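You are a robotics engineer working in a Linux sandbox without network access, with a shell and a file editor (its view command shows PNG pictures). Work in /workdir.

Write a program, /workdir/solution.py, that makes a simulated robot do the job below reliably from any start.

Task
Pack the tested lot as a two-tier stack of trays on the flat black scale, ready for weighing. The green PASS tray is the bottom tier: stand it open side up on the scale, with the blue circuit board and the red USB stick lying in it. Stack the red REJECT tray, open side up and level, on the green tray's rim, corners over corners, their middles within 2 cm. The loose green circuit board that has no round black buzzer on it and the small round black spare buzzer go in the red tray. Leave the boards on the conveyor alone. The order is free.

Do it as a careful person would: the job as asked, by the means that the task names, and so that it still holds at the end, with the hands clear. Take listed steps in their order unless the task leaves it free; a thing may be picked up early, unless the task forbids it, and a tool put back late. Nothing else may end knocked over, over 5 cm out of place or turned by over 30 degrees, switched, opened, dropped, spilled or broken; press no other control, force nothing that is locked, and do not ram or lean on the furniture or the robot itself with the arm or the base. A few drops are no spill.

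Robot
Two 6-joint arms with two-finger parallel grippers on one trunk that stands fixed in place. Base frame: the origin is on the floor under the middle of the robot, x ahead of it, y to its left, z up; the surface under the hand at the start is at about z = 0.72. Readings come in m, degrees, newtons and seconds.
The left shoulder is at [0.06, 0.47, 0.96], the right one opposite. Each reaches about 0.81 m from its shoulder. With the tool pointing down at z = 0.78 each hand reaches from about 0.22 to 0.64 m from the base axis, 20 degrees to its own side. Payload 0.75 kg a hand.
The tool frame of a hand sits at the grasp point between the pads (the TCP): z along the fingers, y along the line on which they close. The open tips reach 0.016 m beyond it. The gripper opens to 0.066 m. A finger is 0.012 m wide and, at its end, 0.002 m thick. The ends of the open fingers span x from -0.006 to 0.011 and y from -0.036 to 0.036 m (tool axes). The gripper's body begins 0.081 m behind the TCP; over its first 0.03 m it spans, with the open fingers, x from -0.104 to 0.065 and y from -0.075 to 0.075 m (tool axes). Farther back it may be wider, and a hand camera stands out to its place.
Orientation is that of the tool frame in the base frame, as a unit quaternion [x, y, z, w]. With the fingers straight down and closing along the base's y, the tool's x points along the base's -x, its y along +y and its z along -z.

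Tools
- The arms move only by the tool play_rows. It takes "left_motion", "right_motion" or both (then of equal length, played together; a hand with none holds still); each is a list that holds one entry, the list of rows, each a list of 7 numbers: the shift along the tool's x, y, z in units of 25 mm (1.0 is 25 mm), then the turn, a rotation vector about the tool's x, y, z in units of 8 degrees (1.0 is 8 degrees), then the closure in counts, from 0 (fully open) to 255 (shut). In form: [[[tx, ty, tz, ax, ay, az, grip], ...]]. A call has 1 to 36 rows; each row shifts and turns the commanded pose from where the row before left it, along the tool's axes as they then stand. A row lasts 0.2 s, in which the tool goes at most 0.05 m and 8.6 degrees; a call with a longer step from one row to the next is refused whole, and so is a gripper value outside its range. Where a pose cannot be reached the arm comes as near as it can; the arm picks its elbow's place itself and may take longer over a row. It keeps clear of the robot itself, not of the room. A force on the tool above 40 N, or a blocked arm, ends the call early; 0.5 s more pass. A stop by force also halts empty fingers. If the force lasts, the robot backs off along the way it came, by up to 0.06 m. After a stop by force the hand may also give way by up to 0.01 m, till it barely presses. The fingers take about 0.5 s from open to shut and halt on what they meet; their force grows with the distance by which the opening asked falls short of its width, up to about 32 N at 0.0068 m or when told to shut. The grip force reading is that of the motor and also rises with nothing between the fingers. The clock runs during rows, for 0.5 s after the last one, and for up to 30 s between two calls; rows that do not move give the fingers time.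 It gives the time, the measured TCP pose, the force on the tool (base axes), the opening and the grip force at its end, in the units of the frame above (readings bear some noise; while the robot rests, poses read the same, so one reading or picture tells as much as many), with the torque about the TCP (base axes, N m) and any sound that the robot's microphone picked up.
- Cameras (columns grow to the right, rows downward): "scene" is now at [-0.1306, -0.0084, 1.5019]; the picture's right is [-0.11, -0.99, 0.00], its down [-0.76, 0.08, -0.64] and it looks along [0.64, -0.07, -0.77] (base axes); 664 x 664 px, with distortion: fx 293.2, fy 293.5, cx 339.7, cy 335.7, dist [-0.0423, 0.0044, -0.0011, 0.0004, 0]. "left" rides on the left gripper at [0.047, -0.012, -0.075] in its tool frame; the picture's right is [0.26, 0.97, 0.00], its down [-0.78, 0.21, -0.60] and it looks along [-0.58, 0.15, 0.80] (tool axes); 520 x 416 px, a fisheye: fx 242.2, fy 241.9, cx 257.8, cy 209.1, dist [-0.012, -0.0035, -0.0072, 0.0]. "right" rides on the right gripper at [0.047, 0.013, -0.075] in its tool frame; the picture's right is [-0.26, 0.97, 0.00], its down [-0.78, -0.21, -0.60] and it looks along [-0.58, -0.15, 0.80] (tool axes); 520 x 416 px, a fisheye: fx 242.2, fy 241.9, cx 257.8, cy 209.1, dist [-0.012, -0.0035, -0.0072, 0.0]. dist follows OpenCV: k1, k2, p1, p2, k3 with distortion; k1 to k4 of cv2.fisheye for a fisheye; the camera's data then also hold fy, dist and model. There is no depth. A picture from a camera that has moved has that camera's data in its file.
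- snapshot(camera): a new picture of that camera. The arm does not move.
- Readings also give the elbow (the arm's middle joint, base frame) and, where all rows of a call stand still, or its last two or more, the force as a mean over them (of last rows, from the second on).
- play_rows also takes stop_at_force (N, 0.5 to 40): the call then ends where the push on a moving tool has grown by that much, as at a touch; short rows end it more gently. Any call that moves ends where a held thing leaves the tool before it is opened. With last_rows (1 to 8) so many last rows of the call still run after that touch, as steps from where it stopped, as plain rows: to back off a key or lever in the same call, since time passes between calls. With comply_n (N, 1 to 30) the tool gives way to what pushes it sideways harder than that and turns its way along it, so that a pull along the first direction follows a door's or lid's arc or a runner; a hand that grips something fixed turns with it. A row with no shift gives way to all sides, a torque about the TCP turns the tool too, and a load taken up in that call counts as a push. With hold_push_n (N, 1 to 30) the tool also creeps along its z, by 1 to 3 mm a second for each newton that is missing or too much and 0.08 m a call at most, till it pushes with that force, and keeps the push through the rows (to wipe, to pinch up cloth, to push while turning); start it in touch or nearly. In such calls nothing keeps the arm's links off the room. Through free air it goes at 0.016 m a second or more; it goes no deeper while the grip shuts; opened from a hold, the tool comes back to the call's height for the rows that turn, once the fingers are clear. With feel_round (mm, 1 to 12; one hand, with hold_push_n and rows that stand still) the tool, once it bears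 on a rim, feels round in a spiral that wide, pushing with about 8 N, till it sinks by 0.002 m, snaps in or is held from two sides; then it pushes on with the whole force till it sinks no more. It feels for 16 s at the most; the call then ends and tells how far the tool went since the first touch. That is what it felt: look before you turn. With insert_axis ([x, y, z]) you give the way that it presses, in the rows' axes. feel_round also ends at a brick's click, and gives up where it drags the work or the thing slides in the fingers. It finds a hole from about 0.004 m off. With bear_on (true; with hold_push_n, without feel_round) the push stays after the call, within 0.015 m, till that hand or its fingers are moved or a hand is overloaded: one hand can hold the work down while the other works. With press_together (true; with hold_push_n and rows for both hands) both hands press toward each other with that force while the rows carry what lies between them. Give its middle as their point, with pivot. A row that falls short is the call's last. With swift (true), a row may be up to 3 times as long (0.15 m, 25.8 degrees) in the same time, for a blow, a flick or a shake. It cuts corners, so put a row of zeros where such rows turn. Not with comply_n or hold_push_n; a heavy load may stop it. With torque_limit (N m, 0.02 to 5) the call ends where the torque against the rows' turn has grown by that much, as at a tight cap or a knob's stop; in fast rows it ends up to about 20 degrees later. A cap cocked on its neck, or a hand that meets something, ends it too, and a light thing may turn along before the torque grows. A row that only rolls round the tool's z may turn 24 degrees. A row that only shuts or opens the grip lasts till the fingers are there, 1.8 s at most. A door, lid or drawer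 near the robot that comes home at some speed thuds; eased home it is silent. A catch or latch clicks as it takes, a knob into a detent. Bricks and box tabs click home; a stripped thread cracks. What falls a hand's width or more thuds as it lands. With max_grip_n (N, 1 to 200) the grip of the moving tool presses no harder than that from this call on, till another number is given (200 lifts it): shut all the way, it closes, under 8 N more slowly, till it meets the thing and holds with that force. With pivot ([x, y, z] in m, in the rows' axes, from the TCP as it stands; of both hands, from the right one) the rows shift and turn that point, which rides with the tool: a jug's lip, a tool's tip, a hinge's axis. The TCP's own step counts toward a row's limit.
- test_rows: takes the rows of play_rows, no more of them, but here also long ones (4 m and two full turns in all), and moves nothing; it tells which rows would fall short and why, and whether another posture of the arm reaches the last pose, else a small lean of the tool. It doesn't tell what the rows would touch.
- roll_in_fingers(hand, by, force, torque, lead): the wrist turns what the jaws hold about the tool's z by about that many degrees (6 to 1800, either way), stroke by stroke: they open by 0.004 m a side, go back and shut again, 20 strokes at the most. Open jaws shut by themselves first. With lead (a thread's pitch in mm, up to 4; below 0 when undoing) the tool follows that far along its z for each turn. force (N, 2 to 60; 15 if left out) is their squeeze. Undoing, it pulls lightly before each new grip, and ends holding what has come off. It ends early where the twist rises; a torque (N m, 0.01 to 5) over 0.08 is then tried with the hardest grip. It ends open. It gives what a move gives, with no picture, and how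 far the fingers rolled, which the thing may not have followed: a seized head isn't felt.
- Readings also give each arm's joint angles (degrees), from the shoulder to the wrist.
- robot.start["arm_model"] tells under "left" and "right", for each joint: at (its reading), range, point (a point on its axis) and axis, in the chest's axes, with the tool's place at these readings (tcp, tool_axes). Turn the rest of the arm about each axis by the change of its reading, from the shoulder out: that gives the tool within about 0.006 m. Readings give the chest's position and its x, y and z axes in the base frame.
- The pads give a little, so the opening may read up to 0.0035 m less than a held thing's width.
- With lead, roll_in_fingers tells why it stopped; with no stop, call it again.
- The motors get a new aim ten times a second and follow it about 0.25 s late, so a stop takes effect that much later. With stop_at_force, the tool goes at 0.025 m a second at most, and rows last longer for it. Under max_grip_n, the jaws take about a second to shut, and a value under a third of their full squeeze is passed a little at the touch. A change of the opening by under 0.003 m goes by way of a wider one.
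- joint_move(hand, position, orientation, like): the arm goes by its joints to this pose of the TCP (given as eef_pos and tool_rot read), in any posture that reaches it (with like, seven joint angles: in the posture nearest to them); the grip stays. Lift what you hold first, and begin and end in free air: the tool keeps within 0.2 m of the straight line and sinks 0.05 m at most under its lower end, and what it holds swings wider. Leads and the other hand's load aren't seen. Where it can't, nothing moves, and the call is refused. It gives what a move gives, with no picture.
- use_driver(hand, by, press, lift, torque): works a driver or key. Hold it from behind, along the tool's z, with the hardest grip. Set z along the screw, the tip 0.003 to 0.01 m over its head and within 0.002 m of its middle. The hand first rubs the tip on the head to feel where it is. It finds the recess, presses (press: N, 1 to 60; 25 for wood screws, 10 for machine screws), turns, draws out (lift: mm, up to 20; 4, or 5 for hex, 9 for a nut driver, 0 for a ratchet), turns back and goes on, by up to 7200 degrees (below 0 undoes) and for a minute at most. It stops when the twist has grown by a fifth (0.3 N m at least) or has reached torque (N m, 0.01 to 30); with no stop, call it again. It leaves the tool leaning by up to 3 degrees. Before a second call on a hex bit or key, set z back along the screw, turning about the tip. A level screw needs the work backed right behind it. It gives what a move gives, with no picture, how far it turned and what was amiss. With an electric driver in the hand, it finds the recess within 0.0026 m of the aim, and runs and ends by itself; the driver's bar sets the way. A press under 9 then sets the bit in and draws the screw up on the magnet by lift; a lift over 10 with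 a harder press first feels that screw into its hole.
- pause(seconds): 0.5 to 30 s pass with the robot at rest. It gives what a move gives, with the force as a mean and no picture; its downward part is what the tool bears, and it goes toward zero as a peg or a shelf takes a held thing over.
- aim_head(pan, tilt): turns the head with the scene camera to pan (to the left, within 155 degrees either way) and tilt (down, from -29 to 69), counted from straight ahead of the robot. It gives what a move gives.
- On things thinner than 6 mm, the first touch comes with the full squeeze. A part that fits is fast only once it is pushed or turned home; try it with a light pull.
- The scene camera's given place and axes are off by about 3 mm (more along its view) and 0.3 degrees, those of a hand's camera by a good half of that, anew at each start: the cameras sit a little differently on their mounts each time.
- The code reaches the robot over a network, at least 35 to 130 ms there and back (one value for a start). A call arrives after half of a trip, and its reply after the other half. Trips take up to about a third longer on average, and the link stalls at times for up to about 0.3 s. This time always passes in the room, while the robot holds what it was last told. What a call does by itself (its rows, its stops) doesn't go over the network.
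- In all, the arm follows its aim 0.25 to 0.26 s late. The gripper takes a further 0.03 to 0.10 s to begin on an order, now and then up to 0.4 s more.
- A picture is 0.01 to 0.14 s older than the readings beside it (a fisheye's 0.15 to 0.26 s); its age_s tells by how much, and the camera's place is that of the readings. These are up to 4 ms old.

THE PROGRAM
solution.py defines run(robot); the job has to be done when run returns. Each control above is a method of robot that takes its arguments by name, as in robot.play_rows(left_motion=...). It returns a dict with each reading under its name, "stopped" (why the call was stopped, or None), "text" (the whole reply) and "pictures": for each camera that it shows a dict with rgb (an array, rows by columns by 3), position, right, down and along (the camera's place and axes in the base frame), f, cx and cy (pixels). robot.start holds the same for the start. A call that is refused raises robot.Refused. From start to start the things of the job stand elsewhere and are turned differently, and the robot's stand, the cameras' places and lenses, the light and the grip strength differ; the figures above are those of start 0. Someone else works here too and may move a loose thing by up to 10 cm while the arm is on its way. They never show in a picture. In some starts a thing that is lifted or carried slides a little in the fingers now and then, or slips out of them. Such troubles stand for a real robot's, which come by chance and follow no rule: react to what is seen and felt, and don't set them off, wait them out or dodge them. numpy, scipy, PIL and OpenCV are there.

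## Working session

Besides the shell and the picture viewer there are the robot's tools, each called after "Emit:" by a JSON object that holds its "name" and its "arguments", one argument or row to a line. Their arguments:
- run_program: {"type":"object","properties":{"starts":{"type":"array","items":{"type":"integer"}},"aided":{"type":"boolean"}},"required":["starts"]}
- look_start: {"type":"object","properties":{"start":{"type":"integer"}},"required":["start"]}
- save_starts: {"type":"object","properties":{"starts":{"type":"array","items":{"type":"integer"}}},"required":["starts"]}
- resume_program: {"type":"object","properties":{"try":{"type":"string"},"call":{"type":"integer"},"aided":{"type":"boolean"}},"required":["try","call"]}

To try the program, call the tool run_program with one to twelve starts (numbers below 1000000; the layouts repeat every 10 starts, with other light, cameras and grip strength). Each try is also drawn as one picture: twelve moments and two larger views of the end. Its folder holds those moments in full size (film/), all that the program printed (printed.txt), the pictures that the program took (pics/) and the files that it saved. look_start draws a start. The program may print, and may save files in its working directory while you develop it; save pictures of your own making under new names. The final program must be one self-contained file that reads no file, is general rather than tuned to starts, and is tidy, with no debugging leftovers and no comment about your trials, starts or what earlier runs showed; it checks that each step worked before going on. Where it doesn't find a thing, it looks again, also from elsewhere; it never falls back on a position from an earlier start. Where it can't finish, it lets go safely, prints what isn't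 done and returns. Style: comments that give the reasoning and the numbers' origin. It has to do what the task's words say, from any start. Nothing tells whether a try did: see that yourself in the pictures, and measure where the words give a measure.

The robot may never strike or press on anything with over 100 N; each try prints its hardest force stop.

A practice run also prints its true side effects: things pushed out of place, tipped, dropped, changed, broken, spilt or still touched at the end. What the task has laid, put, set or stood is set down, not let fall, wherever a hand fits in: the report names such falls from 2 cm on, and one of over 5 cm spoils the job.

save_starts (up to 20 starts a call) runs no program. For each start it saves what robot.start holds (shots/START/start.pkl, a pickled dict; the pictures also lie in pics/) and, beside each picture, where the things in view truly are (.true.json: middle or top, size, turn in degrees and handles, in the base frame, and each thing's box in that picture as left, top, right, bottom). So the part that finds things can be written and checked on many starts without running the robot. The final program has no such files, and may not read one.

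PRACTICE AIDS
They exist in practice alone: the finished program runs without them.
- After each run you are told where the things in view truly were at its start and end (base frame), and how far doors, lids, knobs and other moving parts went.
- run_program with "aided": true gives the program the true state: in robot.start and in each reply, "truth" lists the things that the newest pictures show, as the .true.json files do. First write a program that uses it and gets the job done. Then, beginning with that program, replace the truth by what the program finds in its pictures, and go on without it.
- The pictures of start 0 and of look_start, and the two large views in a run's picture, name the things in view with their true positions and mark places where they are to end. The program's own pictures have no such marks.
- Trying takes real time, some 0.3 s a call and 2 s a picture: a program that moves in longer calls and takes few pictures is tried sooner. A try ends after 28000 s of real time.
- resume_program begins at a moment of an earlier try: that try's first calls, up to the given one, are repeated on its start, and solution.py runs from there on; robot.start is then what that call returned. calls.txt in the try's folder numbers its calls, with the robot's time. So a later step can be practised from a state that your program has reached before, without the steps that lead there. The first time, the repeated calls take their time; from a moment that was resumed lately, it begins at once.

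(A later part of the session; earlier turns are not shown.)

```bash
cd /workdir && cat src/p1_geometry.py src/p2_things.py
```

```text
import collections
import contextlib
import copy
import itertools

import cv2
import numpy as np
from scipy import fft
from scipy.spatial import ConvexHull
from scipy.spatial.transform import Rotation

MM = 0.001
DEG = np.pi / 180


# ---------------------------------------------------------------- geometry

def pose(p=(0, 0, 0), R=None):
    T = np.eye(4)
    T[:3, 3] = p
    if R is not None:
        T[:3, :3] = R
    return T


def turn(x=0.0, y=0.0, z=0.0):
    """Rotation matrix of a rotation vector."""
    return cv2.Rodrigues(np.array([x, y, z], float))[0]


def flat(x, y, z, yaw=0.0):
    return pose((x, y, z), turn(z=yaw))


def raised(T, dz):
    return pose((0, 0, dz)) @ T


def inv(T):
    return pose(-T[:3, :3].T @ T[:3, 3], T[:3, :3].T)


def apply(T, points):
    return np.asarray(points, float) @ T[:3, :3].T + T[:3, 3]


def minus(A, B):
    """Shift and turn (base axes) that take pose B to pose A."""
    return np.r_[A[:3, 3] - B[:3, 3], Rotation.from_matrix(A[:3, :3] @ B[:3, :3].T).as_rotvec()]


def plus(T, d):
    return pose(T[:3, 3] + d[:3], turn(*d[3:]) @ T[:3, :3])


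def yaw_of(T):
    return np.arctan2(T[1, 0], T[0, 0])


def tilt_of(T):
    return np.arccos(np.clip(T[2, 2], -1, 1))


def levelled(T, z=None):
    return flat(T[0, 3], T[1, 3], T[2, 3] if z is None else z, yaw_of(T))


def wrap(angle, period=2 * np.pi):
    return (angle + period / 2) % period - period / 2


def apart(A, B):
    return np.linalg.norm(A[:2, 3] - B[:2, 3])


def between(some, others):
    """The least gap between two sets of balls (x, y, z, radius)."""
    return (np.linalg.norm(some[:, None, :3] - others[:, :3], axis=-1) - some[:, None, 3] - others[:, 3]).min()


def orthonormal(M):
    u, _, vt = np.linalg.svd(np.asarray(M, float))
    return u @ vt


def box(low, high):
    return np.array(list(itertools.product(*zip(low, high))), float)


class Solid:
    """A convex body, to ask what it hides from a camera."""

    def __init__(self, corners, margin=0.0):
        self.corners = corners
        planes = np.unique(ConvexHull(corners).equations.round(6), axis=0)
        self.normals, self.offsets = planes[:, :3], planes[:, 3] - margin

    def hides(self, eye, points):
        start = self.normals @ eye + self.offsets
        rate = self.normals @ (points - eye).T
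        t = -start[:, None] / np.where(np.abs(rate) < 1e-9, 1e-9, rate)
        enter = np.where(rate < 0, t, 0).max(0)
        leave = np.where(rate >= 0, t, 1).min(0)
        return enter < np.minimum(leave, 1)


# ---------------------------------------------------------------- things

TABLE = 0.72
WALL = 3 * MM
LEANS = np.array([0, 7, -7, 14, -14, 21, -21, 28, -28]) * DEG


def down(yaw=0.0, lean=0.0, roll=0.0):
    """Tool axes with the fingers down. The tool's x (the camera's side) points to yaw; a positive
    lean tips the hand over to that side, a positive roll to the right of it."""
    return turn(z=yaw) @ turn(x=roll) @ turn(y=lean) @ np.diag([1.0, -1.0, -1.0])


def pinch(point, yaw, lean, roll=0.0):
    """The hand's pose when the lowest corner of its finger tips is level with point."""
    tips = pose(np.add(point, (0, 0, 7 * MM * abs(np.sin(lean)))), down(yaw, lean, roll))
    return tips @ pose((-1 * MM, 0, -16 * MM))


class Thing:
    """A thing of the job. Its frame: middle of the underside, x along its length, z up."""

    corner, pitch = 2 * MM, 2 * MM
    cell, ring = 1.5 * MM, 4 * MM
    slack, band = 3 * MM, np.inf
    fussy, bare, faint = 0.5, 0.4, 0.15
    parts = ()

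    def __init__(self, name, colour, size, outline_z=None):
        self.name, self.colour = name, colour
        self.size = np.array(size) * MM
        self.outline_z = np.array(outline_z or (0, size[2])) * MM
        self.corners = box(self.size * [-.5, -.5, 0], self.size * [.5, .5, 1])
        self.rim = self.edge()
        self.holder, self.seat = None, None

    @property
    def pose(self):
        return self.seat if self.holder is None else self.holder.pose @ self.seat

    def put(self, T, holder=None):
        self.holder, self.seat = holder, T if holder is None else inv(holder.pose) @ T

    def turned_like(self, T, like):
        """T, or T turned end for end, whichever is nearer to like."""
        return T if like is None or T[:3, 0] @ like[:3, 0] >= 0 else T @ flat(0, 0, 0, np.pi)

    def trust(self, share):
        return share ** 1.5

    def blocks(self):
        """Boxes (low and high corner) that a hand must keep out of."""
        return [(self.corners[0], self.corners[-1])]

    def covers(self, point, margin=0.0):
        return (np.abs(apply(inv(self.pose), point)[:2]) < self.size[:2] / 2 + margin).all()

    def edge(self):
        half = self.size[:2] / 2
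        points, normals = [], []
        for axis, sign in itertools.product((0, 1), (-1, 1)):
            n, t = np.eye(3)[axis] * sign, np.eye(3)[1 - axis]
            span = half[1 - axis] - self.corner
            for s in np.linspace(-span, span, int(2 * span / self.pitch) + 2):
                points.append(n * half[axis] + t * s)
                normals.append(n)
        return np.array(points), np.array(normals)

    def outline(self, eye):
        """Points on the silhouette seen from eye, with their outward normals."""
        points, normals = self.rim[0].copy(), self.rim[1]
        points[:, 2] = np.where(((eye - points) * normals).sum(1) > 0, *self.outline_z)
        return points, normals

    def stencil(self, yaw, slant, cell, ring):
        """Masks of the silhouette and of a ring round it, as seen on the plane at half height."""
        n = int((np.linalg.norm(self.size) * 0.7 + 2 * ring) / cell)

        def drawn(points):
            flatly = (points @ turn(z=yaw).T)[:, :2] + np.outer(points[:, 2] - self.outline_z.mean(), slant)
            hull = cv2.convexHull(np.int32(np.round((flatly[:, ::-1] / cell + n) * 16)))
            return cv2.fillConvexPoly(np.zeros((2 * n + 1, 2 * n + 1), np.uint8), hull, 1, shift=4)

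        points = self.rim[0]
        inside = drawn(np.vstack([points + (0, 0, z) for z in self.outline_z]))
        distance = cv2.distanceTransform(1 - inside, cv2.DIST_L2, 5) * cell
        around = (distance > ring / 2) & (distance < ring * 1.5)
        depth = (cv2.distanceTransform(inside, cv2.DIST_L2, 5) - 0.5) * cell
        inside &= (depth > ring / 6) & (depth < self.band)
        for part in self.parts:
            inside &= 1 - drawn(part.corners)
        return np.float32(inside), np.float32(around)


class Scale(Thing):
    corner, pitch = 22 * MM, 6 * MM
    cell, ring = 4 * MM, 8 * MM
    slack, band = 12 * MM, 17 * MM


class Tray(Thing):
    corner, pitch = 7 * MM, 5 * MM
    cell, ring = 3 * MM, 8 * MM
    slack, band = 15 * MM, 20 * MM
    opening, thickness = 34 * MM, (0.5 * MM, 6 * MM)

    def blocks(self):
        low, high = self.corners[0], self.corners[-1]
        return [wall for axis in np.eye(3, dtype=bool)[:2] for wall in
                ((low, np.where(axis, low + WALL, high)), (np.where(axis, high - WALL, low), high))]

    def grips(self):
        for side in range(4):
            out = side * np.pi / 2
            middle = turn(z=out)[:, 0] * (self.size[side % 2] - WALL) / 2 + (0, 0, 13 * MM)
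            for camera, lean in itertools.product((-1, 1), LEANS):
                yield pinch(middle, out + camera * np.pi / 2, lean)


class Board(Thing):
    corner, pitch = 2 * MM, 3 * MM
    cell, ring = 2 * MM, 4 * MM
    slack = 4 * MM
    parts = [Solid(box((-38 * MM, s * 22 * MM, 5 * MM), (38 * MM, s * 28 * MM, 12 * MM))) for s in (-1, 1)]
    opening, thickness = 24 * MM, (2.5 * MM, 10 * MM)

    def grips(self):
        for row, yaw, lean in itertools.product((-1, 1), (0, np.pi), LEANS):
            along = np.cos(yaw) * np.clip(lean / (15 * DEG), -1, 1) * 10 * MM
            yield pinch((along, row * 25 * MM, 5 * MM), yaw, lean, row * np.cos(yaw) * 3 * DEG)


class Stick(Thing):
    opening, thickness = 36 * MM, (6 * MM, 21 * MM)

    def blocks(self):
        return [(self.corners[0] - (14 * MM, 0, 0), self.corners[-1] + (14 * MM, 0, 0))]

    def grips(self):
        for yaw, lean in itertools.product((0, np.pi), LEANS):
            yield pinch((0, 0, 0), yaw, lean)


class Buzzer(Thing):
    cell, ring = 1 * MM, 4 * MM
    fussy, bare, faint = 2.0, 0.8, 0.12
    opening, thickness = 30 * MM, (7 * MM, 15 * MM)

    def grips(self):
        for yaw, lean in itertools.product(np.arange(0, 360, 30) * DEG, LEANS):
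            yield pinch((0, 0, 0), yaw, lean)

    def trust(self, share):
        return 0.5 + 0.5 * share

    def turned_like(self, T, like):
        return T if like is None else pose(T[:3, 3], like[:3, :3])

    def edge(self):
        angles = np.arange(0, 360, 15) * DEG
        normals = np.column_stack([np.cos(angles), np.sin(angles), 0 * angles])
        return normals * self.size[0] / 2, normals
```

```bash
cd /workdir && cat src/p3_vision.py src/p5_bench.py
```

```text
# ---------------------------------------------------------------- pictures

def finger_solids(gap, margin):
    wedge = [(-7, 0, 18), (8, 0, 18), (-7, 3, 18), (8, 3, 18), (21, 5, -39), (21, 23, -39),
             (-28, 7, -58), (-28, 28, -58)]
    base = box((-22, 6, -85), (27, 30, -40))
    return [Solid((np.array(part) * MM + (0, gap / 2, 0)) * (1, side, 1), margin)
            for part in (wedge, base) for side in (-1, 1)]


def white_balance(picture):
    pixels = picture["rgb"].reshape(-1, 3).astype(float)
    level = pixels.mean(1)
    grey = (level > 70) & (level < 235) & (np.ptp(pixels, axis=1) < 0.2 * level)
    return 160 / np.median(pixels[grey], axis=0) if grey.sum() > 1000 else np.ones(3)


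class View:
    """One picture with its lens, its place and what stands in its way."""

    def __init__(self, picture, gain=None, place=None):
        self.lens = picture
        axes = np.column_stack([picture[k] for k in ("right", "down", "along")])
        self.place = pose(picture["position"], orthonormal(axes)) if place is None else place
        self.blockers = []
        self.rgb = picture["rgb"].astype(np.float32)
        if gain is not None:
            self.rgb *= np.float32(gain)
        self.maps = {}

    def project(self, points):
        x, y, z = np.moveaxis(apply(inv(self.place), points), -1, 0)
        lens, k = self.lens, self.lens["dist"]
        r = np.hypot(x, y) + 1e-12
        angle = np.arctan2(r, z)
        if lens["model"] == "fisheye":
            a2 = np.minimum(angle, 1.3) ** 2
            s = angle * (1 + a2 * (k[0] + a2 * (k[1] + a2 * (k[2] + a2 * k[3])))) / r
            u, v = x * s, y * s
        else:
            s = np.tan(np.minimum(angle, 1.1)) / r
            a, b = x * s, y * s
            r2 = a * a + b * b
            s = 1 + r2 * (k[0] + r2 * (k[1] + r2 * k[4]))
            u = a * s + 2 * k[2] * a * b + k[3] * (r2 + 2 * a * a)
            v = b * s + k[2] * (r2 + 2 * b * b) + 2 * k[3] * a * b
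        return np.stack([lens["f"] * u + lens["cx"], lens["fy"] * v + lens["cy"]], -1)

    def shows(self, points):
        uv = self.project(points)
        h, w = self.rgb.shape[:2]
        ok = (uv > 3).all(-1) & (uv < (w - 4, h - 4)).all(-1)
        if self.lens["model"] == "fisheye":
            ok &= np.linalg.norm(uv - (self.lens["cx"], self.lens["cy"]), axis=-1) < 0.48 * w
        for place, solid in self.blockers:
            back = inv(place)
            ok[ok] = ~solid.hides(apply(back, self.place[:3, 3]), apply(back, points[ok]))
        return ok

    def map(self, colour):
        if colour not in self.maps:
            r, g, b = np.moveaxis(self.rgb, -1, 0)
            self.maps[colour] = {"red": lambda: r - np.maximum(g, b),
                                 "green": lambda: np.minimum(g - r, 1.3 * (g - b)),
                                 "blue": lambda: b - (r + g) / 2,
                                 "dark": lambda: -50 * np.log(self.rgb.max(-1) + 0.7 * np.ptp(self.rgb, axis=-1) + 10)}[colour]()
        return self.maps[colour]

    @staticmethod
    def sample(image, uv):
        uv = uv.astype(np.float32)
        return cv2.remap(image, uv[..., 0], uv[..., 1], cv2.INTER_LINEAR, borderMode=cv2.BORDER_REPLICATE)


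COARSE_TURNS, FINE_TURNS = np.arange(0, 180, 15) * DEG, np.array([0, -5, 5, -10, 10, -15, 15]) * DEG
SURELY = {"red": (12, 40), "green": (6, 22), "blue": (8, 30), "dark": (-15, 65)}


def search(view, thing, middle, span, base, cell, yaws):
    """The likeliest places (score, pose) of a thing that stands level at the height base."""
    z, eye = base + thing.outline_z.mean(), view.place[:3, 3]
    yaws = yaws[:1] if isinstance(thing, Buzzer) else yaws
    ring = max(thing.ring, 2.2 * np.linalg.norm(np.r_[middle, z] - eye) / view.lens["f"])
    stencils = [thing.stencil(yaw, (middle - eye[:2]) / (eye[2] - z), cell, ring) for yaw in yaws]
    n = len(stencils[0][0]) // 2
    xs, ys = (m + cell * np.arange(-k - n, k + n + 1) for m, k in zip(middle, np.ceil(span / cell)))
    grid = np.stack(np.meshgrid(xs, ys, [z], indexing="ij"), -1)[:, :, 0]
    valid = np.float32(view.shows(grid))
    low, high = SURELY[thing.colour]
    image = view.sample(view.map(thing.colour), view.project(grid))
    if thing.colour == "dark" and valid.any():
        image -= np.percentile(image[valid > 0], 35)
    image = np.clip((image - low) / (high - low), 0, 1) * valid
    shape = [fft.next_fast_len(k, True) for k in valid.shape]
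    spectra = fft.rfft2(np.stack([valid, image, image ** 2]), shape)

    def means(mask, layers):
        product = spectra[:layers] * fft.rfft2(mask / mask.sum(), shape).conj()
        return fft.irfft2(product, shape)[:, :len(xs) - 2 * n, :len(ys) - 2 * n]

    scores = []
    for inside, outside in stencils:
        (shown, colour), (free, around, square) = means(inside, 2), means(outside, 3)
        around, square = around / np.maximum(free, 0.05), square / np.maximum(free, 0.05)
        spread = np.sqrt(np.maximum(square - around ** 2, 0))
        scores.append((colour / np.maximum(shown, 0.6) - around - thing.fussy * spread) * np.minimum(free / thing.bare, 1))
    best, centres, places = np.max(scores, axis=0), grid[n:-n, n:-n, :2], []
    for _ in range(3):
        at = np.unravel_index(best.argmax(), best.shape)
        places.append((best[at], flat(*centres[at], base, yaws[np.argmax([s[at] for s in scores])])))
        best[np.linalg.norm(centres - centres[at], axis=-1) < thing.size[0]] = -1
    return places


def search_near(view, thing, T, span):
    return search(view, thing, T[:2, 3], np.full(2, span), T[2, 3], thing.cell, yaw_of(T) + FINE_TURNS)[0]


def find_edges(view, thing, T, reach):
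    """Search across each visible outline point for the place where the thing's colour ends."""
    eye = apply(inv(T), view.place[:3, 3])
    points, normals = thing.outline(eye)
    seen = view.shows(apply(T, points))
    for part in thing.parts:
        seen &= ~part.hides(eye, points)
    points, normals = points[seen], normals[seen]
    tangents = np.cross((0, 0, 1), normals)
    if len(points) < 4:
        return None
    uv, ahead, out = (view.project(apply(T, points + d * MM)) for d in (0, tangents, normals))
    along = (ahead - uv) / np.linalg.norm(ahead - uv, axis=1, keepdims=True)
    across = along[:, ::-1] * (1, -1)
    across *= np.sign(((out - uv) * across).sum(1, keepdims=True))
    steps = np.arange(-reach - 3, reach + 3.1, 0.5)
    line = uv[:, None] + across[:, None] * steps[:, None]
    profile = np.mean([view.sample(view.map(thing.colour), line + along[:, None] * s)
                       for s in (-1.5, -0.5, 0.5, 1.5)], axis=0)
    taps = np.arange(-6, 7)
    kernel = -taps * np.exp(-taps ** 2 / 8.0)
    fall = cv2.filter2D(profile, -1, np.float32(kernel / kernel[:6].sum())[None])[:, 5:-5]
    steps = steps[5:-5]
    peak = (fall[:, 1:-1] >= fall[:, :-2]) & (fall[:, 1:-1] >= fall[:, 2:])
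    best = 1 + np.argmax(peak * fall[:, 1:-1] * (1 - 0.5 * (steps[1:-1] / reach) ** 2), axis=1)
    rows = np.arange(len(points))
    a, b, c = fall[rows, best - 1], fall[rows, best], fall[rows, best + 1]
    offset = steps[best] + 0.25 * np.clip((a - c) / np.minimum(a - 2 * b + c, -1e-6), -1, 1)
    weight = np.clip((b - 4) / 8, 0, 1) * peak[rows, best - 1]
    return points, across, uv + across * offset[:, None], weight


class Fit:
    def __init__(self, T=None, share=0.0, count=0, spread=None):
        self.pose, self.share, self.count, self.spread = T, share, count, spread


def fit_outline(view, thing, guess, sigma):
    """Pose at which the thing's outline lies on the colour edges (robust Gauss-Newton)."""
    T, prior = guess, np.diag(1 / np.square(sigma))
    pixels = thing.slack * view.lens["f"] / np.linalg.norm(guess[:3, 3] - view.place[:3, 3])
    for reach in np.geomspace(max(pixels, 2.5), 2.5, 5):
        edges = find_edges(view, thing, T, reach)
        if edges is None:
            return Fit()
        points, across, found, weight = edges

        def misfit(U):
            return ((view.project(apply(U, points)) - found) * across).sum(1)

        for scale in np.geomspace(reach / 2, max(reach / 6, 0.5), 4):
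            r = misfit(T)
            J = np.column_stack([(misfit(plus(T, d)) - r) / 1e-5 for d in np.eye(6) * 1e-5])
            w = weight / (1 + (r / scale) ** 2) ** 2 / (2 * scale) ** 2
            H = J.T @ (J * w[:, None]) + prior
            T = plus(T, -np.linalg.solve(H, J.T @ (w * r) + prior @ minus(T, guess)))
    good = (np.abs(misfit(T)) < 1.2) & (weight > 0.3)
    fit = Fit(T, good.mean(), int(good.sum()), np.sqrt(np.diag(np.linalg.inv(H))))
    fit.debug = (points, found, good, misfit(T))
    return fit


def find(view, thing, middle, span, base, sigma):
    """Fits of the thing within span of middle, the likeliest first."""
    known = [] if thing.seat is None else [levelled(thing.pose, base)]
    peaks = search(view, thing, np.array(middle), np.array(span), base, 2 * thing.cell, COARSE_TURNS)
    fits = []
    for T in known + [T for score, T in peaks if score > 0.03]:
        score, T = search_near(view, thing, T, 10 * thing.cell)
        fit = fit_outline(view, thing, T, sigma)
        fit.score = score * thing.trust(fit.share)
        if fit.score > thing.faint and fit.share > 0.45:
            fits.append(fit)
    return sorted(fits, key=lambda fit: -fit.score * (1 + 0.5 * any(apart(fit.pose, K) < 25 * MM for K in known)))


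# ---------------------------------------------------------------- what stands where

FIXTURES = [((0.22, -0.62, 0.0), (0.75, -0.51, 1.11)),
            ((0.63, -0.62, 0.0), (0.75, -0.51, 1.40)),
            ((0.65, -0.55, 0.0), (0.72, 0.27, 0.815)),
            ((0.70, -0.55, 0.0), (1.00, 0.90, 0.93)),
            ((0.52, 0.225, 0.0), (0.75, 0.80, 0.80))]
BENCH_MIDDLE, BENCH_SPAN = (0.45, 0.04), (0.22, 0.53)
SCENE_SIGMA = np.array([10 * MM, 10 * MM, 0.1 * MM, 0.1 * DEG, 0.1 * DEG, 5 * DEG])
HAND_SIGMA = np.array([10 * MM, 10 * MM, 6 * MM, 3 * DEG, 3 * DEG, 5 * DEG])


class Bench:
    def __init__(self):
        self.scale = Scale("scale", "dark", (220, 170, 18))
        self.green = Tray("green tray", "green", (160, 120, 35))
        self.red = Tray("red tray", "red", (160, 120, 35))
        self.blue = Board("blue board", "blue", (94, 62, 12), (3.5, 5))
        self.board = Board("green board", "green", (94, 62, 12), (3.5, 5))
        self.stick = Stick("USB stick", "red", (43.5, 18, 9), (2.5, 6.5))
        self.buzzer = Buzzer("buzzer", "dark", (12.6, 12.6, 10))
        self.things = [self.scale, self.green, self.red, self.blue, self.board, self.stick, self.buzzer]
        self.homes = {self.buzzer: self.red, self.green: self.scale, self.stick: self.green,
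                      self.blue: self.green, self.red: self.green, self.board: self.red}
        self.misses = []

    def todo(self):
        return [thing for thing, home in self.homes.items() if thing.holder is not home]

    def others(self, thing):
        """The known things but this one and what it holds."""
        return [t for t in self.things if t.seat is not None and (thing is None or thing not in (t, t.holder))]

    def spots(self, thing):
        """Where a thing may go, in its home's frame."""
        home = self.homes[thing]
        if thing is self.green:
            far = np.sign(home.pose[0, 0])
            return [flat(far * 12 * MM, 0, home.size[2], yaw) for yaw in (np.pi / 2, -np.pi / 2)]
        if thing is self.red:
            return [flat(0, 0, home.size[2], yaw) for yaw in (0, np.pi)]
        mate = next(t for t, h in self.homes.items() if h is home and t is not thing and not isinstance(t, Tray))
        end = np.sign(mate.seat[0, 3]) if mate.holder is home else 0
        if isinstance(thing, Board):
            near = (end * apply(mate.seat, mate.rim[0])[:, 0]).min() if end else np.inf
            x = -end * np.clip(thing.size[0] / 2 + 9 * MM - near, 0, 23 * MM)
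            return [flat(x, 0, WALL, yaw) for yaw in (0, np.pi)]
        end = -end or -np.sign(home.pose[1, 0])
        if thing is self.stick:
            return [flat(end * 44 * MM, y * MM, WALL, yaw) for y in (0, -12, 12) for yaw in (np.pi / 2, -np.pi / 2)]
        return [flat(end * 50 * MM, y * MM, WALL, yaw) for y in (-27, 27) for yaw in np.arange(0, 360, 30) * DEG]

    def masked(self, view, thing):
        """The view, without what other things hide or could pass off as this one."""
        masked = copy.copy(view)
        masked.blockers = list(view.blockers)
        for other in self.others(thing):
            if self.things.index(other) > self.things.index(thing) and not isinstance(other, Tray):
                continue
            if other.colour == thing.colour or not isinstance(other, (Tray, Scale)):
                if not (thing.holder is self.red and other.pose[2, 3] < self.red.pose[2, 3] - 10 * MM):
                    masked.blockers.append((other.pose, Solid(other.corners, 4 * MM)))
            elif isinstance(other, Tray) and not (other is self.green and thing is self.red):
                masked.blockers += [(other.pose, Solid(box(*wall), 1 * MM)) for wall in other.blocks()]
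        return masked

    def floor(self, thing, eye, point):
        """What the line of sight from eye through point comes down on, and its height."""
        for holder in (self.red, self.green, self.scale):
            if holder.seat is None or self.things.index(holder) >= self.things.index(thing):
                continue
            inside = isinstance(holder, Tray) and not isinstance(thing, Tray)
            z = holder.pose[2, 3] + (WALL if inside else holder.size[2])
            middle = z + thing.outline_z.mean()
            if holder.covers(eye + (point - eye) * (middle - eye[2]) / (point[2] - eye[2]), 0 if inside else -20 * MM):
                return z
        return TABLE

    def spot(self, view, thing, middle, span, base, sigma):
        """The best fit of a thing in a view, on whatever it stands; None if there is none."""
        view = self.masked(view, thing)
        for fit in find(view, thing, middle, span, base, sigma):
            point = apply(fit.pose, (0, 0, thing.outline_z.mean()))
            z = self.floor(thing, view.place[:3, 3], point)
            if abs(z - base) > 10 * MM:
                fit = (find(view, thing, point[:2], (0.06, 0.06), z, sigma) + [fit])[0]
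            if sigma is HAND_SIGMA or all(t is not thing or apart(T, fit.pose) > 15 * MM for t, T in self.misses):
                return fit
        return None

    def refit(self, view, thing, guess, sigma=HAND_SIGMA):
        """The thing's pose close to a guess, from a view that may show only a part of it."""
        view = self.masked(view, thing)
        if not isinstance(thing, Tray) and tilt_of(guess) < 8 * DEG:
            guess = search_near(view, thing, guess, 10 * MM)[1]
        fit = fit_outline(view, thing, guess, sigma)
        return fit.pose if fit.share > 0.6 and fit.count >= min(0.2 * len(thing.rim[0]), 12) else None

    def survey(self, view):
        """Find the trays, the scale and all that is not yet packed in the scene camera's view."""
        view.blockers = [(pose((0.05, 0.05 * (low[1] > 0), 0)), Solid(box(low, high))) for low, high in FIXTURES[2:]]
        scale, green, red = self.things[:3]
        if red.holder is green:
            T = self.refit(view, red, red.pose, SCENE_SIGMA)
            if T is None or apart(T, red.pose) > 10 * MM:
                red.put(red.pose)
        for thing in self.things:
            large = not isinstance(thing, (Board, Stick, Buzzer))
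            if red.holder is green if large else thing.holder is not None:
                continue
            fit = self.spot(view, thing, BENCH_MIDDLE, BENCH_SPAN, TABLE, SCENE_SIGMA)
            if fit is not None:
                thing.put(thing.turned_like(levelled(fit.pose), thing.pose), thing.holder)
            elif not large:
                thing.seat = None
        if scale.seat is not None and green.seat is not None:
            off = minus(green.pose, scale.pose @ self.spots(green)[0])
            square = np.linalg.norm(off[:3]) < 17 * MM and abs(wrap(off[5], np.pi)) < 12 * DEG
            green.put(green.pose, scale if square else None)

    def see(self, arm, thing, view=None):
        """Look for a thing round where it should be. Tells how far from there it is."""
        view, before = view or arm.view(), thing.pose
        fit = self.spot(view, thing, before[:2, 3], (0.13, 0.13), before[2, 3], HAND_SIGMA)
        if fit is None:
            return None
        T = thing.turned_like(fit.pose, before)
        if isinstance(thing, Tray) and fit.share > 0.85 and fit.spread[3:5].max() < 1.4 * DEG and tilt_of(T) < 9 * DEG:
            known = levelled(T, self.floor(thing, view.place[:3, 3], apply(T, (0, 0, thing.outline_z.mean()))))
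            if apart(T, before) < 25 * MM and abs(minus(T, before)[5]) < 9 * DEG:
                known = levelled(before, known[2, 3])
            arm.correct(T, known)
            view.place, T = arm.hand @ arm.mount, known
        elif tilt_of(T) < 9 * DEG:
            T = levelled(T)
        thing.put(T, thing.holder)
        return apart(T, before)

    def lies_in(self, arm, view, thing):
        """Whether the view shows the thing flat on the floor of its tray; it is noted either way."""
        home = self.homes[thing]
        thing.put(thing.pose, home)
        if self.see(arm, thing, view) is None:
            thing.holder = thing.seat = None
        elif home.covers(thing.pose[:3, 3], -5 * MM) and tilt_of(thing.seat) < 9 * DEG and thing.seat[2, 3] < 15 * MM:
            thing.seat = levelled(thing.seat, WALL)
        else:
            thing.put(thing.pose)
        return thing.holder is home
```

```bash
cd /workdir && cat src/p4_arm.py src/p6_plan.py dev/h.py dev/s.sh
```

```text
# ---------------------------------------------------------------- arms

JOINTS = [0, 1, 3, 4, 5, 6]
FULL_GAP = 66 * MM


class Trouble(Exception):
    pass


class Chain:
    """An arm's kinematics, from robot.start["arm_model"]."""

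    def __init__(self, model, chest):
        self.zero = np.array(model["at"])[JOINTS] * DEG
        self.low, self.high = np.array(model["range"])[JOINTS].T * DEG + [[5 * DEG], [-5 * DEG]]
        self.high[2], self.low[4] = 161 * DEG, 10 * DEG
        self.points = apply(chest, np.array(model["point"])[JOINTS])
        axes = np.array(model["axis"])[JOINTS] @ chest[:3, :3].T
        self.axes = axes / np.linalg.norm(axes, axis=1, keepdims=True)
        self.tool = chest @ pose(model["tcp"], orthonormal(np.transpose(model["tool_axes"])))
        self.shoulder = self.points[1]
        self.wrist = apply(inv(self.tool), self.points[4])

    def forward(self, q):
        """Tool pose, Jacobian and a point on each joint's axis."""
        R, p, axes, points = np.eye(3), np.zeros(3), np.empty((6, 3)), np.empty((6, 3))
        for i, angle in enumerate(q - self.zero):
            axes[i], points[i] = R @ self.axes[i], R @ self.points[i] + p
            R = R @ turn(*self.axes[i] * angle)
            p = points[i] - R @ self.points[i]
        T = pose(p, R) @ self.tool
        return T, np.vstack([np.cross(axes, T[:3, 3] - points).T, axes.T]), points

    def solve(self, goal, q):
        for _ in range(30):
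            T, J, _ = self.forward(q)
            e = minus(goal, T)
            if np.abs(e).max() < 2e-5:
                break
            step = np.linalg.solve(J.T @ J + 1e-6 * np.eye(6), J.T @ e)
            q = q + step * min(1, 0.4 / np.abs(step).max())
        return q, np.abs(e).max() < 2e-5

    def arm_vector(self, T):
        return apply(T, self.wrist) - self.shoulder

    def angles(self, T, near=None):
        """Joint angles for a pose (elbow up, wrist bent down), or None where it is out of reach."""
        v = self.arm_vector(T)
        if np.linalg.norm(v) > 0.603:
            return None
        q = near
        if near is None:
            q = np.r_[np.arctan2(v[1], v[0]) * self.axes[0, 2], np.array([20, 95, 0, 65, 0]) * DEG]
            seed, J, _ = self.forward(q)
            q[5] = minus(T, seed)[3:] @ J[3:, 5]
        q, solved = self.solve(T, q)
        if near is None:
            q[5] = wrap(q[5])
        return q if solved and (q > self.low).all() and (q < self.high).all() else None

    def follow(self, path, q):
        angles = []
        for T in path:
            q = self.angles(T, q)
            if q is None:
                return None
            angles.append(q)
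        return angles

    def strain(self, T, q):
        """How near a pose lies to the ends of the arm's reach; 1 is worth avoiding."""
        over = [(np.linalg.norm(self.arm_vector(T)) - 0.575) / 0.012, (q[2] - 145 * DEG) / (6 * DEG),
                (30 * DEG - q[4]) / (8 * DEG), (abs(q[5]) - 140 * DEG) / (10 * DEG)]
        return np.sum(np.maximum(over, 0) ** 2)


def eased(length):
    """Fractions of a way that is length steps long; they start and end gently."""
    n = int(np.ceil(1.3 * length + 1e-9))
    s = np.arange(1, n + 1) / n
    return s - 0.3 * np.sin(2 * np.pi * s) / (2 * np.pi)


def line(A, B, step, long_way=False):
    """Poses from A to B. The turn about the vertical is kept apart from the rest, so that what
    is held level stays level."""
    D = B[:3, :3] @ A[:3, :3].T
    yaw = np.arctan2(D[1, 0] - D[0, 1], D[0, 0] + D[1, 1])
    rest = Rotation.from_matrix(turn(z=-yaw) @ D).as_rotvec()
    if long_way:
        yaw -= np.copysign(2 * np.pi, yaw)
    shift = B[:3, 3] - A[:3, 3]
    length = max(np.linalg.norm(shift), np.hypot(yaw, np.linalg.norm(rest)) * 0.22) / step
    return [pose(A[:3, 3] + shift * k, turn(z=yaw * k) @ turn(*rest * k) @ A[:3, :3]) for k in eased(length)]


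def hand_balls(gap):
    """Balls (x, y, z, radius in the tool frame) that fill the fingers, the body and the camera."""
    half = gap / 2 / MM
    finger = [(x, half + r, z, r) for z, r, xs in [(14, 2, (-4, 6)), (5, 3, (-5, 7)), (-5, 4.5, (-6, 8)),
                                                   (-16, 6.5, (-7, 8)), (-30, 10, (-8, 9)), (-50, 15, (-12, 12))]
              for x in xs]
    body = [(x, y, -96, 15) for x in (-89, -55, -20, 15, 50) for y in (-60, -20, 20, 60)]
    rest = [(47, 0, -80, 22), (0, 0, -150, 45), (0, 0, -200, 45)]
    return np.array(finger + [(x, -y, z, r) for x, y, z, r in finger] + body + rest) * MM


class Arm:
    def __init__(self, robot, side):
        start = robot.start
        self.robot, self.side = robot, side
        chest = pose(start["chest position"], np.transpose(start["chest axes"]))
        self.chain = Chain(start["arm_model"][side], chest)
        self.note(start)
        self.mount = inv(self.read) @ View(start["pictures"][side]).place
        self.lens, self.gain = start["pictures"][side], white_balance(start["pictures"][side])
        self.grip = 0
        self.way, self.trim = np.ones(6), np.zeros((2, 6))
        self.shift, self.twist = np.zeros(3), np.eye(3)
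        self.command = None

    def note(self, reply):
        side = self.side
        self.read = pose(reply[side + "_eef_pos"], Rotation.from_quat(reply[side + "_tool_rot"]).as_matrix())
        self.joints = [float(angle) for angle in reply[side + "_joint angles"]]
        self.q = self.chain.solve(self.read, np.array(self.joints)[JOINTS] * DEG)[0]
        self.gap = reply[side + "_finger_gap"]

    @property
    def hand(self):
        """Where the hand truly is, as far as its camera has told."""
        return pose(self.read[:3, 3] + self.shift, self.twist @ self.read[:3, :3])

    def as_read(self, T):
        return pose(T[:3, 3] - self.shift, self.twist.T @ T[:3, :3])

    def correct(self, seen, known):
        """Take the hand to be where it must be for a thing seen at one pose to stand at the other."""
        hand = known @ inv(seen) @ self.hand
        self.shift, self.twist = hand[:3, 3] - self.read[:3, 3], hand[:3, :3] @ self.read[:3, :3].T

    def angles(self, T):
        return self.chain.angles(self.as_read(T))

    def balls(self, T, q, gap):
        """Hand and forearm as balls in the base frame."""
        local = hand_balls(gap)
        elbow, wrist = self.chain.forward(q)[2][[2, 4]]
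        forearm = [np.r_[wrist + (elbow - wrist) * k, 35 * MM] for k in (0.2, 0.4, 0.6, 0.8)]
        return np.vstack([np.column_stack([apply(T, local[:, :3]), local[:, 3]]), forearm])

    def view(self):
        picture = self.robot.snapshot(camera=self.side)["pictures"][self.side]
        view = View(picture, self.gain)
        self.read = view.place @ inv(self.mount)
        self.q = self.chain.solve(self.read, self.q)[0]
        view.place = self.hand @ self.mount
        view.blockers = [(self.hand, solid) for solid in finger_solids(self.gap, 3 * MM)]
        return view

    def lag(self, q, way):
        """How far the joints come to rest from their command, by weight and by friction."""
        reach = np.linalg.norm(self.chain.arm_vector(self.chain.forward(q)[0])[:2])
        weight = np.array([0, 4.0 * reach - 0.46, 0.28, 0, 0.1, 0])
        friction = np.array([0.15, 1.85 * reach + 0.35, 0.28, 0.2, 0.1, 0.15])
        return (weight - way * friction) * DEG + ((1 + way) * self.trim[0] + (1 - way) * self.trim[1]) / 2

    def resync(self):
        """Make the commanded pose known again: joint_move is the one call that sets it outright."""
        goal = raised(self.read, 20 * MM)
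        try:
            self.note(self.robot.joint_move(hand=self.side, position=goal[:3, 3].tolist(), like=self.joints,
                                            orientation=Rotation.from_matrix(goal[:3, :3]).as_quat().tolist()))
        except self.robot.Refused:
            goal = self.chain.forward(self.q - self.lag(self.q, self.way))[0]
        self.command = goal

    def play(self, commands, still=0):
        if self.command is None:
            self.resync()
        rows = []
        for T in commands:
            local = inv(self.command) @ T
            rv = Rotation.from_matrix(local[:3, :3]).as_rotvec()
            n = int(np.ceil(max(np.linalg.norm(local[:3, 3]) / 0.048, np.linalg.norm(rv) / (8.3 * DEG), 1e-6)))
            for i in range(n):
                rows.append([*turn(*rv * -i / n) @ local[:3, 3] / n / 0.025, *rv / n / (8 * DEG), self.grip])
            self.command = T
        rows += [[0] * 6 + [self.grip]] * still
        for i in range(0, len(rows), 36):
            try:
                reply = self.robot.play_rows(**{self.side + "_motion": [np.array(rows[i:i + 36], float).tolist()]})
            except self.robot.Refused as refusal:
                self.command = None
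                raise Trouble("a move was refused: %s" % refusal)
            self.note(reply)
            if reply["stopped"]:
                self.command = self.read if "now the measured one" in reply["stopped"] else None
                raise Trouble(reply["stopped"])

    def run(self, angles, free=True):
        """Go through these joint angles. In free air, what is left over trims the next command."""
        commands, before = [], self.q
        for q in angles:
            self.way = np.where(np.abs(q - before) > 0.02 * DEG, np.sign(q - before), self.way)
            commands.append(self.chain.forward(q - self.lag(q, self.way))[0])
            before = q
        self.play(commands, still=2)
        if free:
            if np.abs(self.q - angles[-1]).max() > 4 * DEG:
                self.command = None
                raise Trouble("the %s arm did not get where it was sent" % self.side)
            self.trim += np.outer([1, 1], self.q - angles[-1]) * np.where([self.way > 0, self.way < 0], 1, 0.3)
            self.trim = np.clip(self.trim, -1.2 * DEG, 1.2 * DEG)

    def trace(self, path, free=True):
        angles = self.chain.follow([self.as_read(T) for T in path], self.q)
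        if angles is None:
            raise Trouble("the %s arm cannot reach far enough" % self.side)
        self.run(angles, free)

    def move(self, goal, step=20 * MM, free=True):
        self.trace(line(self.hand, goal, step), free)

    def swing(self, goal):
        """Joint angles of a move by the joints, which cannot leave the arm's reach on its way."""
        q = self.angles(goal)
        if q is None:
            raise Trouble("the %s arm cannot reach far enough" % self.side)
        length = max(np.linalg.norm(goal[:3, 3] - self.hand[:3, 3]) / (33 * MM), np.abs(q - self.q).max() / (6 * DEG))
        return [self.q + (q - self.q) * k for k in eased(length)]

    def touch_down(self, goal, start, step=3 * MM):
        """Lower the hand to start over goal, and on in steps till it is held up; then stop pushing.
        Tells how far over goal that was."""
        self.move(raised(goal, start), 12 * MM)
        height, least = min(start, self.hand[2, 3] - goal[2, 3]), np.inf
        while height > -18 * MM:
            height -= step
            self.move(raised(goal, height), free=False)
            over = self.hand[2, 3] - goal[2, 3]
            least = min(least, over - height)
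            if over - height - least > np.clip(over / 2, 2.5 * MM, 8 * MM):
                self.play([self.chain.forward(self.q - self.lag(self.q, np.array([0, -0.6, 0, 0, 0, 0])))[0]], still=1)
                return over
        raise Trouble("the %s hand met nothing where it should" % self.side)

    def open(self, gap=FULL_GAP):
        self.grip = int(np.clip(255 * (1 - gap / FULL_GAP), 0, 255))
        self.play([], still=2)


# ---------------------------------------------------------------- planning

class Room:
    """Boxes to keep clear of."""

    def __init__(self, things, solid=False):
        boxes = [(np.eye(4), low, high) for low, high in np.array(FIXTURES)]
        for thing in things:
            boxes += [(inv(thing.pose), *b) for b in (Thing.blocks(thing) if solid else thing.blocks())]
        self.back, self.low, self.high = (np.array(column) for column in zip(*boxes))

    def clearance(self, balls):
        local = np.einsum("bij,pj->pbi", self.back[:, :3, :3], balls[:, :3]) + self.back[:, :3, 3]
        out = np.maximum(self.low - local, local - self.high)
        distance = np.linalg.norm(np.maximum(out, 0), axis=-1) + np.minimum(out.max(-1), 0)
        return (distance.min(1) - balls[:, 3]).min()


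class Plan:
    """Which arm takes a thing, by which grip (the hand in the thing's frame), and to which spot."""

    def __init__(self, arm, thing, grip, home, spot):
        self.arm, self.thing, self.grip, self.home, self.spot = arm, thing, grip, home, spot

    @property
    def target(self):
        return self.home.pose @ self.spot

    @property
    def held(self):
        return self.arm.hand @ inv(self.grip)


def awkwardness(arm, T, gap, room, lift):
    q, over = arm.angles(T), raised(T, lift)
    high = None if q is None else arm.chain.angles(arm.as_read(over), q)
    if high is None:
        return np.inf, None
    clear = min(room.clearance(arm.balls(T, q, gap)), room.clearance(arm.balls(over, high, FULL_GAP)))
    strain = max(arm.chain.strain(arm.as_read(T), q), arm.chain.strain(arm.as_read(over), high))
    return strain + (max(15 * MM - clear, 0) / (5 * MM)) ** 2, q


def make_plan(bench, arms, thing):
    """The arm, the grip and the spot that keep farthest from limits and obstacles at both ends."""
    home, room, picks, plans = bench.homes[thing], Room(t for t in bench.others(None) if t is not thing), [], []
    for arm, grip in itertools.product(arms, thing.grips()):
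        cost, q = awkwardness(arm, thing.pose @ grip, thing.opening, room, 90 * MM)
        if q is not None:
            picks.append((cost + (np.arccos(-grip[2, 2]) / (14 * DEG)) ** 2, arm, grip, q))
    for cost, arm, grip, q in sorted(picks, key=lambda pick: pick[0]):
        if len(plans) > 5 and cost > sorted(p[0] for p in plans)[5]:
            break
        for spot in bench.spots(thing):
            final = home.pose @ spot @ grip
            extra, end = awkwardness(arm, final, thing.thickness[1] + 4 * MM, room, 70 * MM)
            if thing is bench.red:
                extra += (78 * MM - (final - home.pose)[1, 3] * np.sign(arm.chain.shoulder[1])) / (15 * MM)
            if end is not None:
                roll = 0.4 * abs(end[5] - q[5]) + 0.1 * abs(q[5])
                plans.append((cost + extra + roll, Plan(arm, thing, grip, home, spot), q))
    for cost, plan, q in sorted(plans, key=lambda p: p[0]):
        if way(bench, plan, thing.pose, plan.target, q):
            plan.cost = cost
            return plan
    raise Trouble("no arm can take the %s to the %s" % (thing.name, home.name))


def way(bench, plan, start, end, q):
    """Hand poses that carry a thing from start to over end, as low as what lies between allows."""
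    arm, thing, grip = plan.arm, plan.thing, plan.grip
    room = Room(bench.others(thing), solid=True)
    under = np.column_stack([thing.rim[0], np.zeros(len(thing.rim[0]))])
    shape = np.vstack([under, [np.r_[apply(grip, b[:3]), b[3]] for b in hand_balls(thing.thickness[1])[:-2]]])
    for long_way in (False, True):
        path = [levelled(start, TABLE)] + line(levelled(start, TABLE), levelled(end, TABLE), 22 * MM, long_way)
        lifts = np.full(len(path), 38 * MM)
        for i, T in enumerate(path):
            while lifts[i] < 0.12 and room.clearance(
                    np.column_stack([apply(raised(T, lifts[i]), shape[:, :3]), shape[:, 3]])) < 20 * MM:
                lifts[i] += 4 * MM
        lifts[0] = max(lifts[0], start[2, 3] - TABLE)
        ahead = np.abs(np.subtract.outer(*[np.arange(len(path))] * 2))
        lifts = (lifts - 18 * MM * np.maximum(ahead - 1, 0)).max(1)
        path = [raised(T, lift) @ grip for T, lift in zip(path, lifts)]
        path = line(start @ grip, path[0], 12 * MM) + path[1:]
        if arm.chain.follow([arm.as_read(T) for T in path], q) is not None:
            return path
    return None


def vantage(bench, arm, eyes, aim, targets, like=None, beside=None):
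    """A hand pose with the camera at one of eyes that shows most of the target points."""
    room, best = Room(bench.others(None), solid=True), (np.inf, None)
    for eye, spin, nod in itertools.product(eyes, np.arange(0, 360, 20) * DEG, np.array([10, 20, 30]) * DEG):
        along = (aim - eye) / np.linalg.norm(aim - eye)
        right = np.cross(along, (np.cos(spin), np.sin(spin), 0))
        right /= np.linalg.norm(right)
        camera = pose(eye, np.column_stack([right, np.cross(along, right), along]) @ turn(x=-nod))
        T = camera @ inv(arm.mount)
        q = arm.angles(T)
        if q is None:
            continue
        view, balls = View(arm.lens, place=camera), arm.balls(T, q, FULL_GAP)
        view.blockers = [(T, solid) for solid in finger_solids(FULL_GAP, 5 * MM)]
        clear = min(room.clearance(balls) - 30 * MM, np.inf if beside is None else between(balls, beside))
        cost = (30 * (1 - view.shows(targets).mean()) + arm.chain.strain(arm.as_read(T), q)
                + (max(40 * MM - clear, 0) / (10 * MM)) ** 2 + 0.3 * abs(q[5]))
        cost += np.linalg.norm(eye - eyes[0]) / (10 * MM)
        if like is not None:
            cost += np.linalg.norm(minus(T, like)[3:]) / (30 * DEG)
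        if clear > 0 and cost < best[0]:
            best = cost, T
    if best[1] is None:
        raise Trouble("the %s hand cannot get a view" % arm.side)
    return best[1]


# ======== dev harness ========
import pickle, traceback, time
np.set_printoptions(precision=1, suppress=True, linewidth=200)
_N={'scale':'kitchen scale','green tray':'pass tray','red tray':'reject tray','blue board':'circuit board','green board':'circuit board without a buzzer','USB stick':'usb stick','buzzer':'spare buzzer'}
_TR={}; _F=[None,None,None]; _CALL=[0]; _SNAP=[0]; _CASES=[]; _LAST=[None]; _J=[]; _LOADED=set()
def _w(*a):
    print('[%d]'%_CALL[0],*a,file=_F[0]); _F[0].flush()
def _tp(n):
    t=_TR.get(_N[n])
    if t is None: return None
    return flat(t['centre'][0],t['centre'][1],t['foot_top_z'][0],(t['yaw']+(90 if t['size'][1]>t['size'][0] else 0))*DEG)
def _e(T,T0):
    if T is None or T0 is None: return None
    return np.r_[(T[:3,3]-T0[:3,3])*1000,wrap(yaw_of(T)-yaw_of(T0),np.pi)/DEG,tilt_of(T)/DEG]
def _md(d): return np.r_[d[:3]*1000,d[3:]/DEG]
class _Rob:
    def __init__(s,r): s.r=r; s.start=r.start; s.Refused=r.Refused; s.upd(r.start)
    def upd(s,r):
        for t in r.get('truth',[]) or []:
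            if 'size' in t and 'centre' in t and t['name'] in _N.values() and t['centre'][0]<0.72:
                o=_TR.get(t['name']); _TR[t['name']]=t
                if o is not None and _F[0] is not None and np.linalg.norm(np.subtract(o['centre'],t['centre']))>0.004 and t['name'] not in _LOADED:
                    _w('TRUE MOVE',t['name'],np.subtract(t['centre'],o['centre'])*1000,'tilt',t.get('tilt'))
    def __getattr__(s,k):
        f=getattr(s.r,k)
        def g(**a):
            try: r=f(**a)
            except s.Refused as e: _w('REFUSED',k,e); raise
            _CALL[0]+=1
            if _J and _J[0].load: _LOADED.update(_N[x.name] for x in _J[0].bench.things if _J[0].load.thing in (x,x.holder))
            if k=='snapshot':
                s.upd(r)
                if not _J[0].load and a['camera']=='scene': _LOADED.clear()
                _SNAP[0]+=1; r['pictures'][a['camera']]['n']=_SNAP[0]
            else: _LAST[0]=r
            if r.get('stopped'): _w('STOPPED',r['stopped'])
            if 'heard' in r.get('text','') or 'sound' in r.get('text',''): _w('SOUND',[l for l in r['text'].split('\n') if 'heard' in l or 'sound' in l])
            return r
        return g
def _wrap(cls,name,after,before=None):
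    f=getattr(cls,name)
    def g(self,*a,**k):
        if before: before(self,name,*a)
        r=f(self,*a,**k); after(self,r,*a); return r
    setattr(cls,name,g)
def _case(b,kind,v,t,*a):
    _CASES.append(dict(kind=kind,call=_CALL[0],n=v.lens.get('n'),lens={k:x for k,x in v.lens.items() if k!='rgb'},place=v.place.copy(),
      blockers=[(T,s.corners,s.normals,s.offsets) for T,s in v.blockers],thing=t.name,args=a,
      state=[(x.holder and x.holder.name,x.seat) for x in b.things],truth={x.name:_tp(x.name) for x in b.things},tilt={x.name:_TR.get(_N[x.name],{}).get('tilt') for x in b.things}))
def _rel(a,b):
    A,B=_tp(a),_tp(b)
    if A is None or B is None: return None
    return '%s tilt %s'%(_e(inv(B)@A,np.eye(4))[:4],_TR[_N[a]].get('tilt'))
def _se(t):
    if t.seat is None: return ' None'
    return (_e(t.pose,_tp(t.name))[:4] if _tp(t.name) is not None else t.pose[:3,3]*1000).round().astype(int)
_wrap(Bench,'survey',lambda j,r,v:_w('survey',*['%s%s%s'%(t.name,'*' if t.holder else '',_se(t)) for t in j.things if t.holder is None or isinstance(t,Tray)]))
_wrap(Bench,'see',lambda j,r,arm,t,*a:_w('see',arm.side,t.name,None if r is None else 'moved %.0f'%(r*1000),'%.2f %.2f'%(_F[2].score,_F[2].share) if _F[2] else None,_F[2] and _F[2].spread[3:5]/DEG,'err',_e(t.pose,_tp(t.name)),*(['shift',arm.shift*1000,Rotation.from_matrix(arm.twist).as_rotvec()/DEG] if isinstance(t,Tray) else [])))
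_mp=make_plan
def make_plan(b,arms,t):
    p=_mp(b,arms,t); _w('PLAN',t.name,p.arm.side,'cost %.1f'%p.cost,'lean %.0f'%(np.arcsin(-p.grip[2,0])/DEG),p.grip[:3,3]*1000,'spot',p.spot[:2,3]*1000); return p
_wrap(Job,'pick',lambda j,p,t:_w('picked',t.name,'gap %.1f'%(p.arm.gap*1000)))
_wrap(Job,'lay',lambda j,p,t:_w('LAID',t.name,t.holder and t.holder.name,'seat',_e(t.seat,np.eye(4)) if t.holder else '','true',_rel(t.name,j.bench.homes[t].name)))
_wrap(Job,'stack',lambda j,p:_w('STACKED',_e(j.bench.red.seat,np.eye(4)),'true',_rel('red tray','green tray')))
_wrap(Job,'seek',lambda j,p,t:_w('SOUGHT',t.name,_se(t)))
_MV=[]
_wrap(Arm,'move',lambda a,r,g,*x:_MV.append((a.hand[2,3]-g[2,3])*1000))
_wrap(Arm,'touch_down',lambda a,h,g,*r:_w('touch',a.side,'hand-goal',_md(minus(a.hand,g)),'deficits',np.array(_MV)),lambda *a:_MV.clear())
_wrap(Bench,'spot',lambda j,f,*a:_F.__setitem__(2,f),_case)
_fo=fit_outline
def fit_outline(view,thing,guess,sigma):
    f=_fo(view,thing,guess,sigma); _F[1]=f; return f
_wrap(Bench,'refit',lambda j,T,v,t,g,*a:_w('  refit',t.name,'%.2f'%_F[1].share,_F[1].count,None if _F[1].pose is None else _md(minus(_F[1].pose,g)),'err',_e(T,_tp(t.name))),_case)
def _log(j,k,*a):
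    if k=='seen':
        T,plan=a; _w('   stack off',_md(minus(T,plan.target)),'true',_e(_tp('red tray'),None if _tp('green tray') is None else raised(_tp('green tray'),.035)),_TR.get('reject tray',{}).get('tilt'))
Job.log=_log
_wrap(Job,'__init__',lambda j,r,*a:_J.__setitem__(slice(None),[j]))
_ti=Trouble.__init__
def _tinit(s,*a): _ti(s,*a); _w('TROUBLE',*a)
Trouble.__init__=_tinit
_run=run
def run(robot):
    _F[:]=[open('log.txt','w'),None,None]; _TR.clear(); _CALL[0]=_SNAP[0]=0; _CASES.clear(); t0=time.process_time()
    try: _run(_Rob(robot))
    except Exception:
        _w(traceback.format_exc()); print('CRASH',traceback.format_exc()[-300:])
    _w('END cpu %.0f'%(time.process_time()-t0),'t',_LAST[0]['t'],*['| %s %s'%(t.name,_rel(t.name,h.name)) for t,h in _J[0].bench.homes.items()])
    pickle.dump(dict(cases=_CASES,gains=dict(scene=_J[0].gain,**{a.side:a.gain for a in _J[0].arms})),open('cases.pkl','wb'))
#!/bin/sh
# summary of runs: s.sh NNN
for d in /workdir/runs/$1*; do echo "== $(basename $d)"; grep -E "TROUBLE|TRUE MOVE|STOPPED|SOUND|REFUSED|SOUGHT|Error|END" $d/log.txt | sed 's/  */ /g; s/tilt 0//g; s/\. / /g; s/\.\]/]/g' | cut -c1-${2:-260} | head -${3:-14}; done
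```

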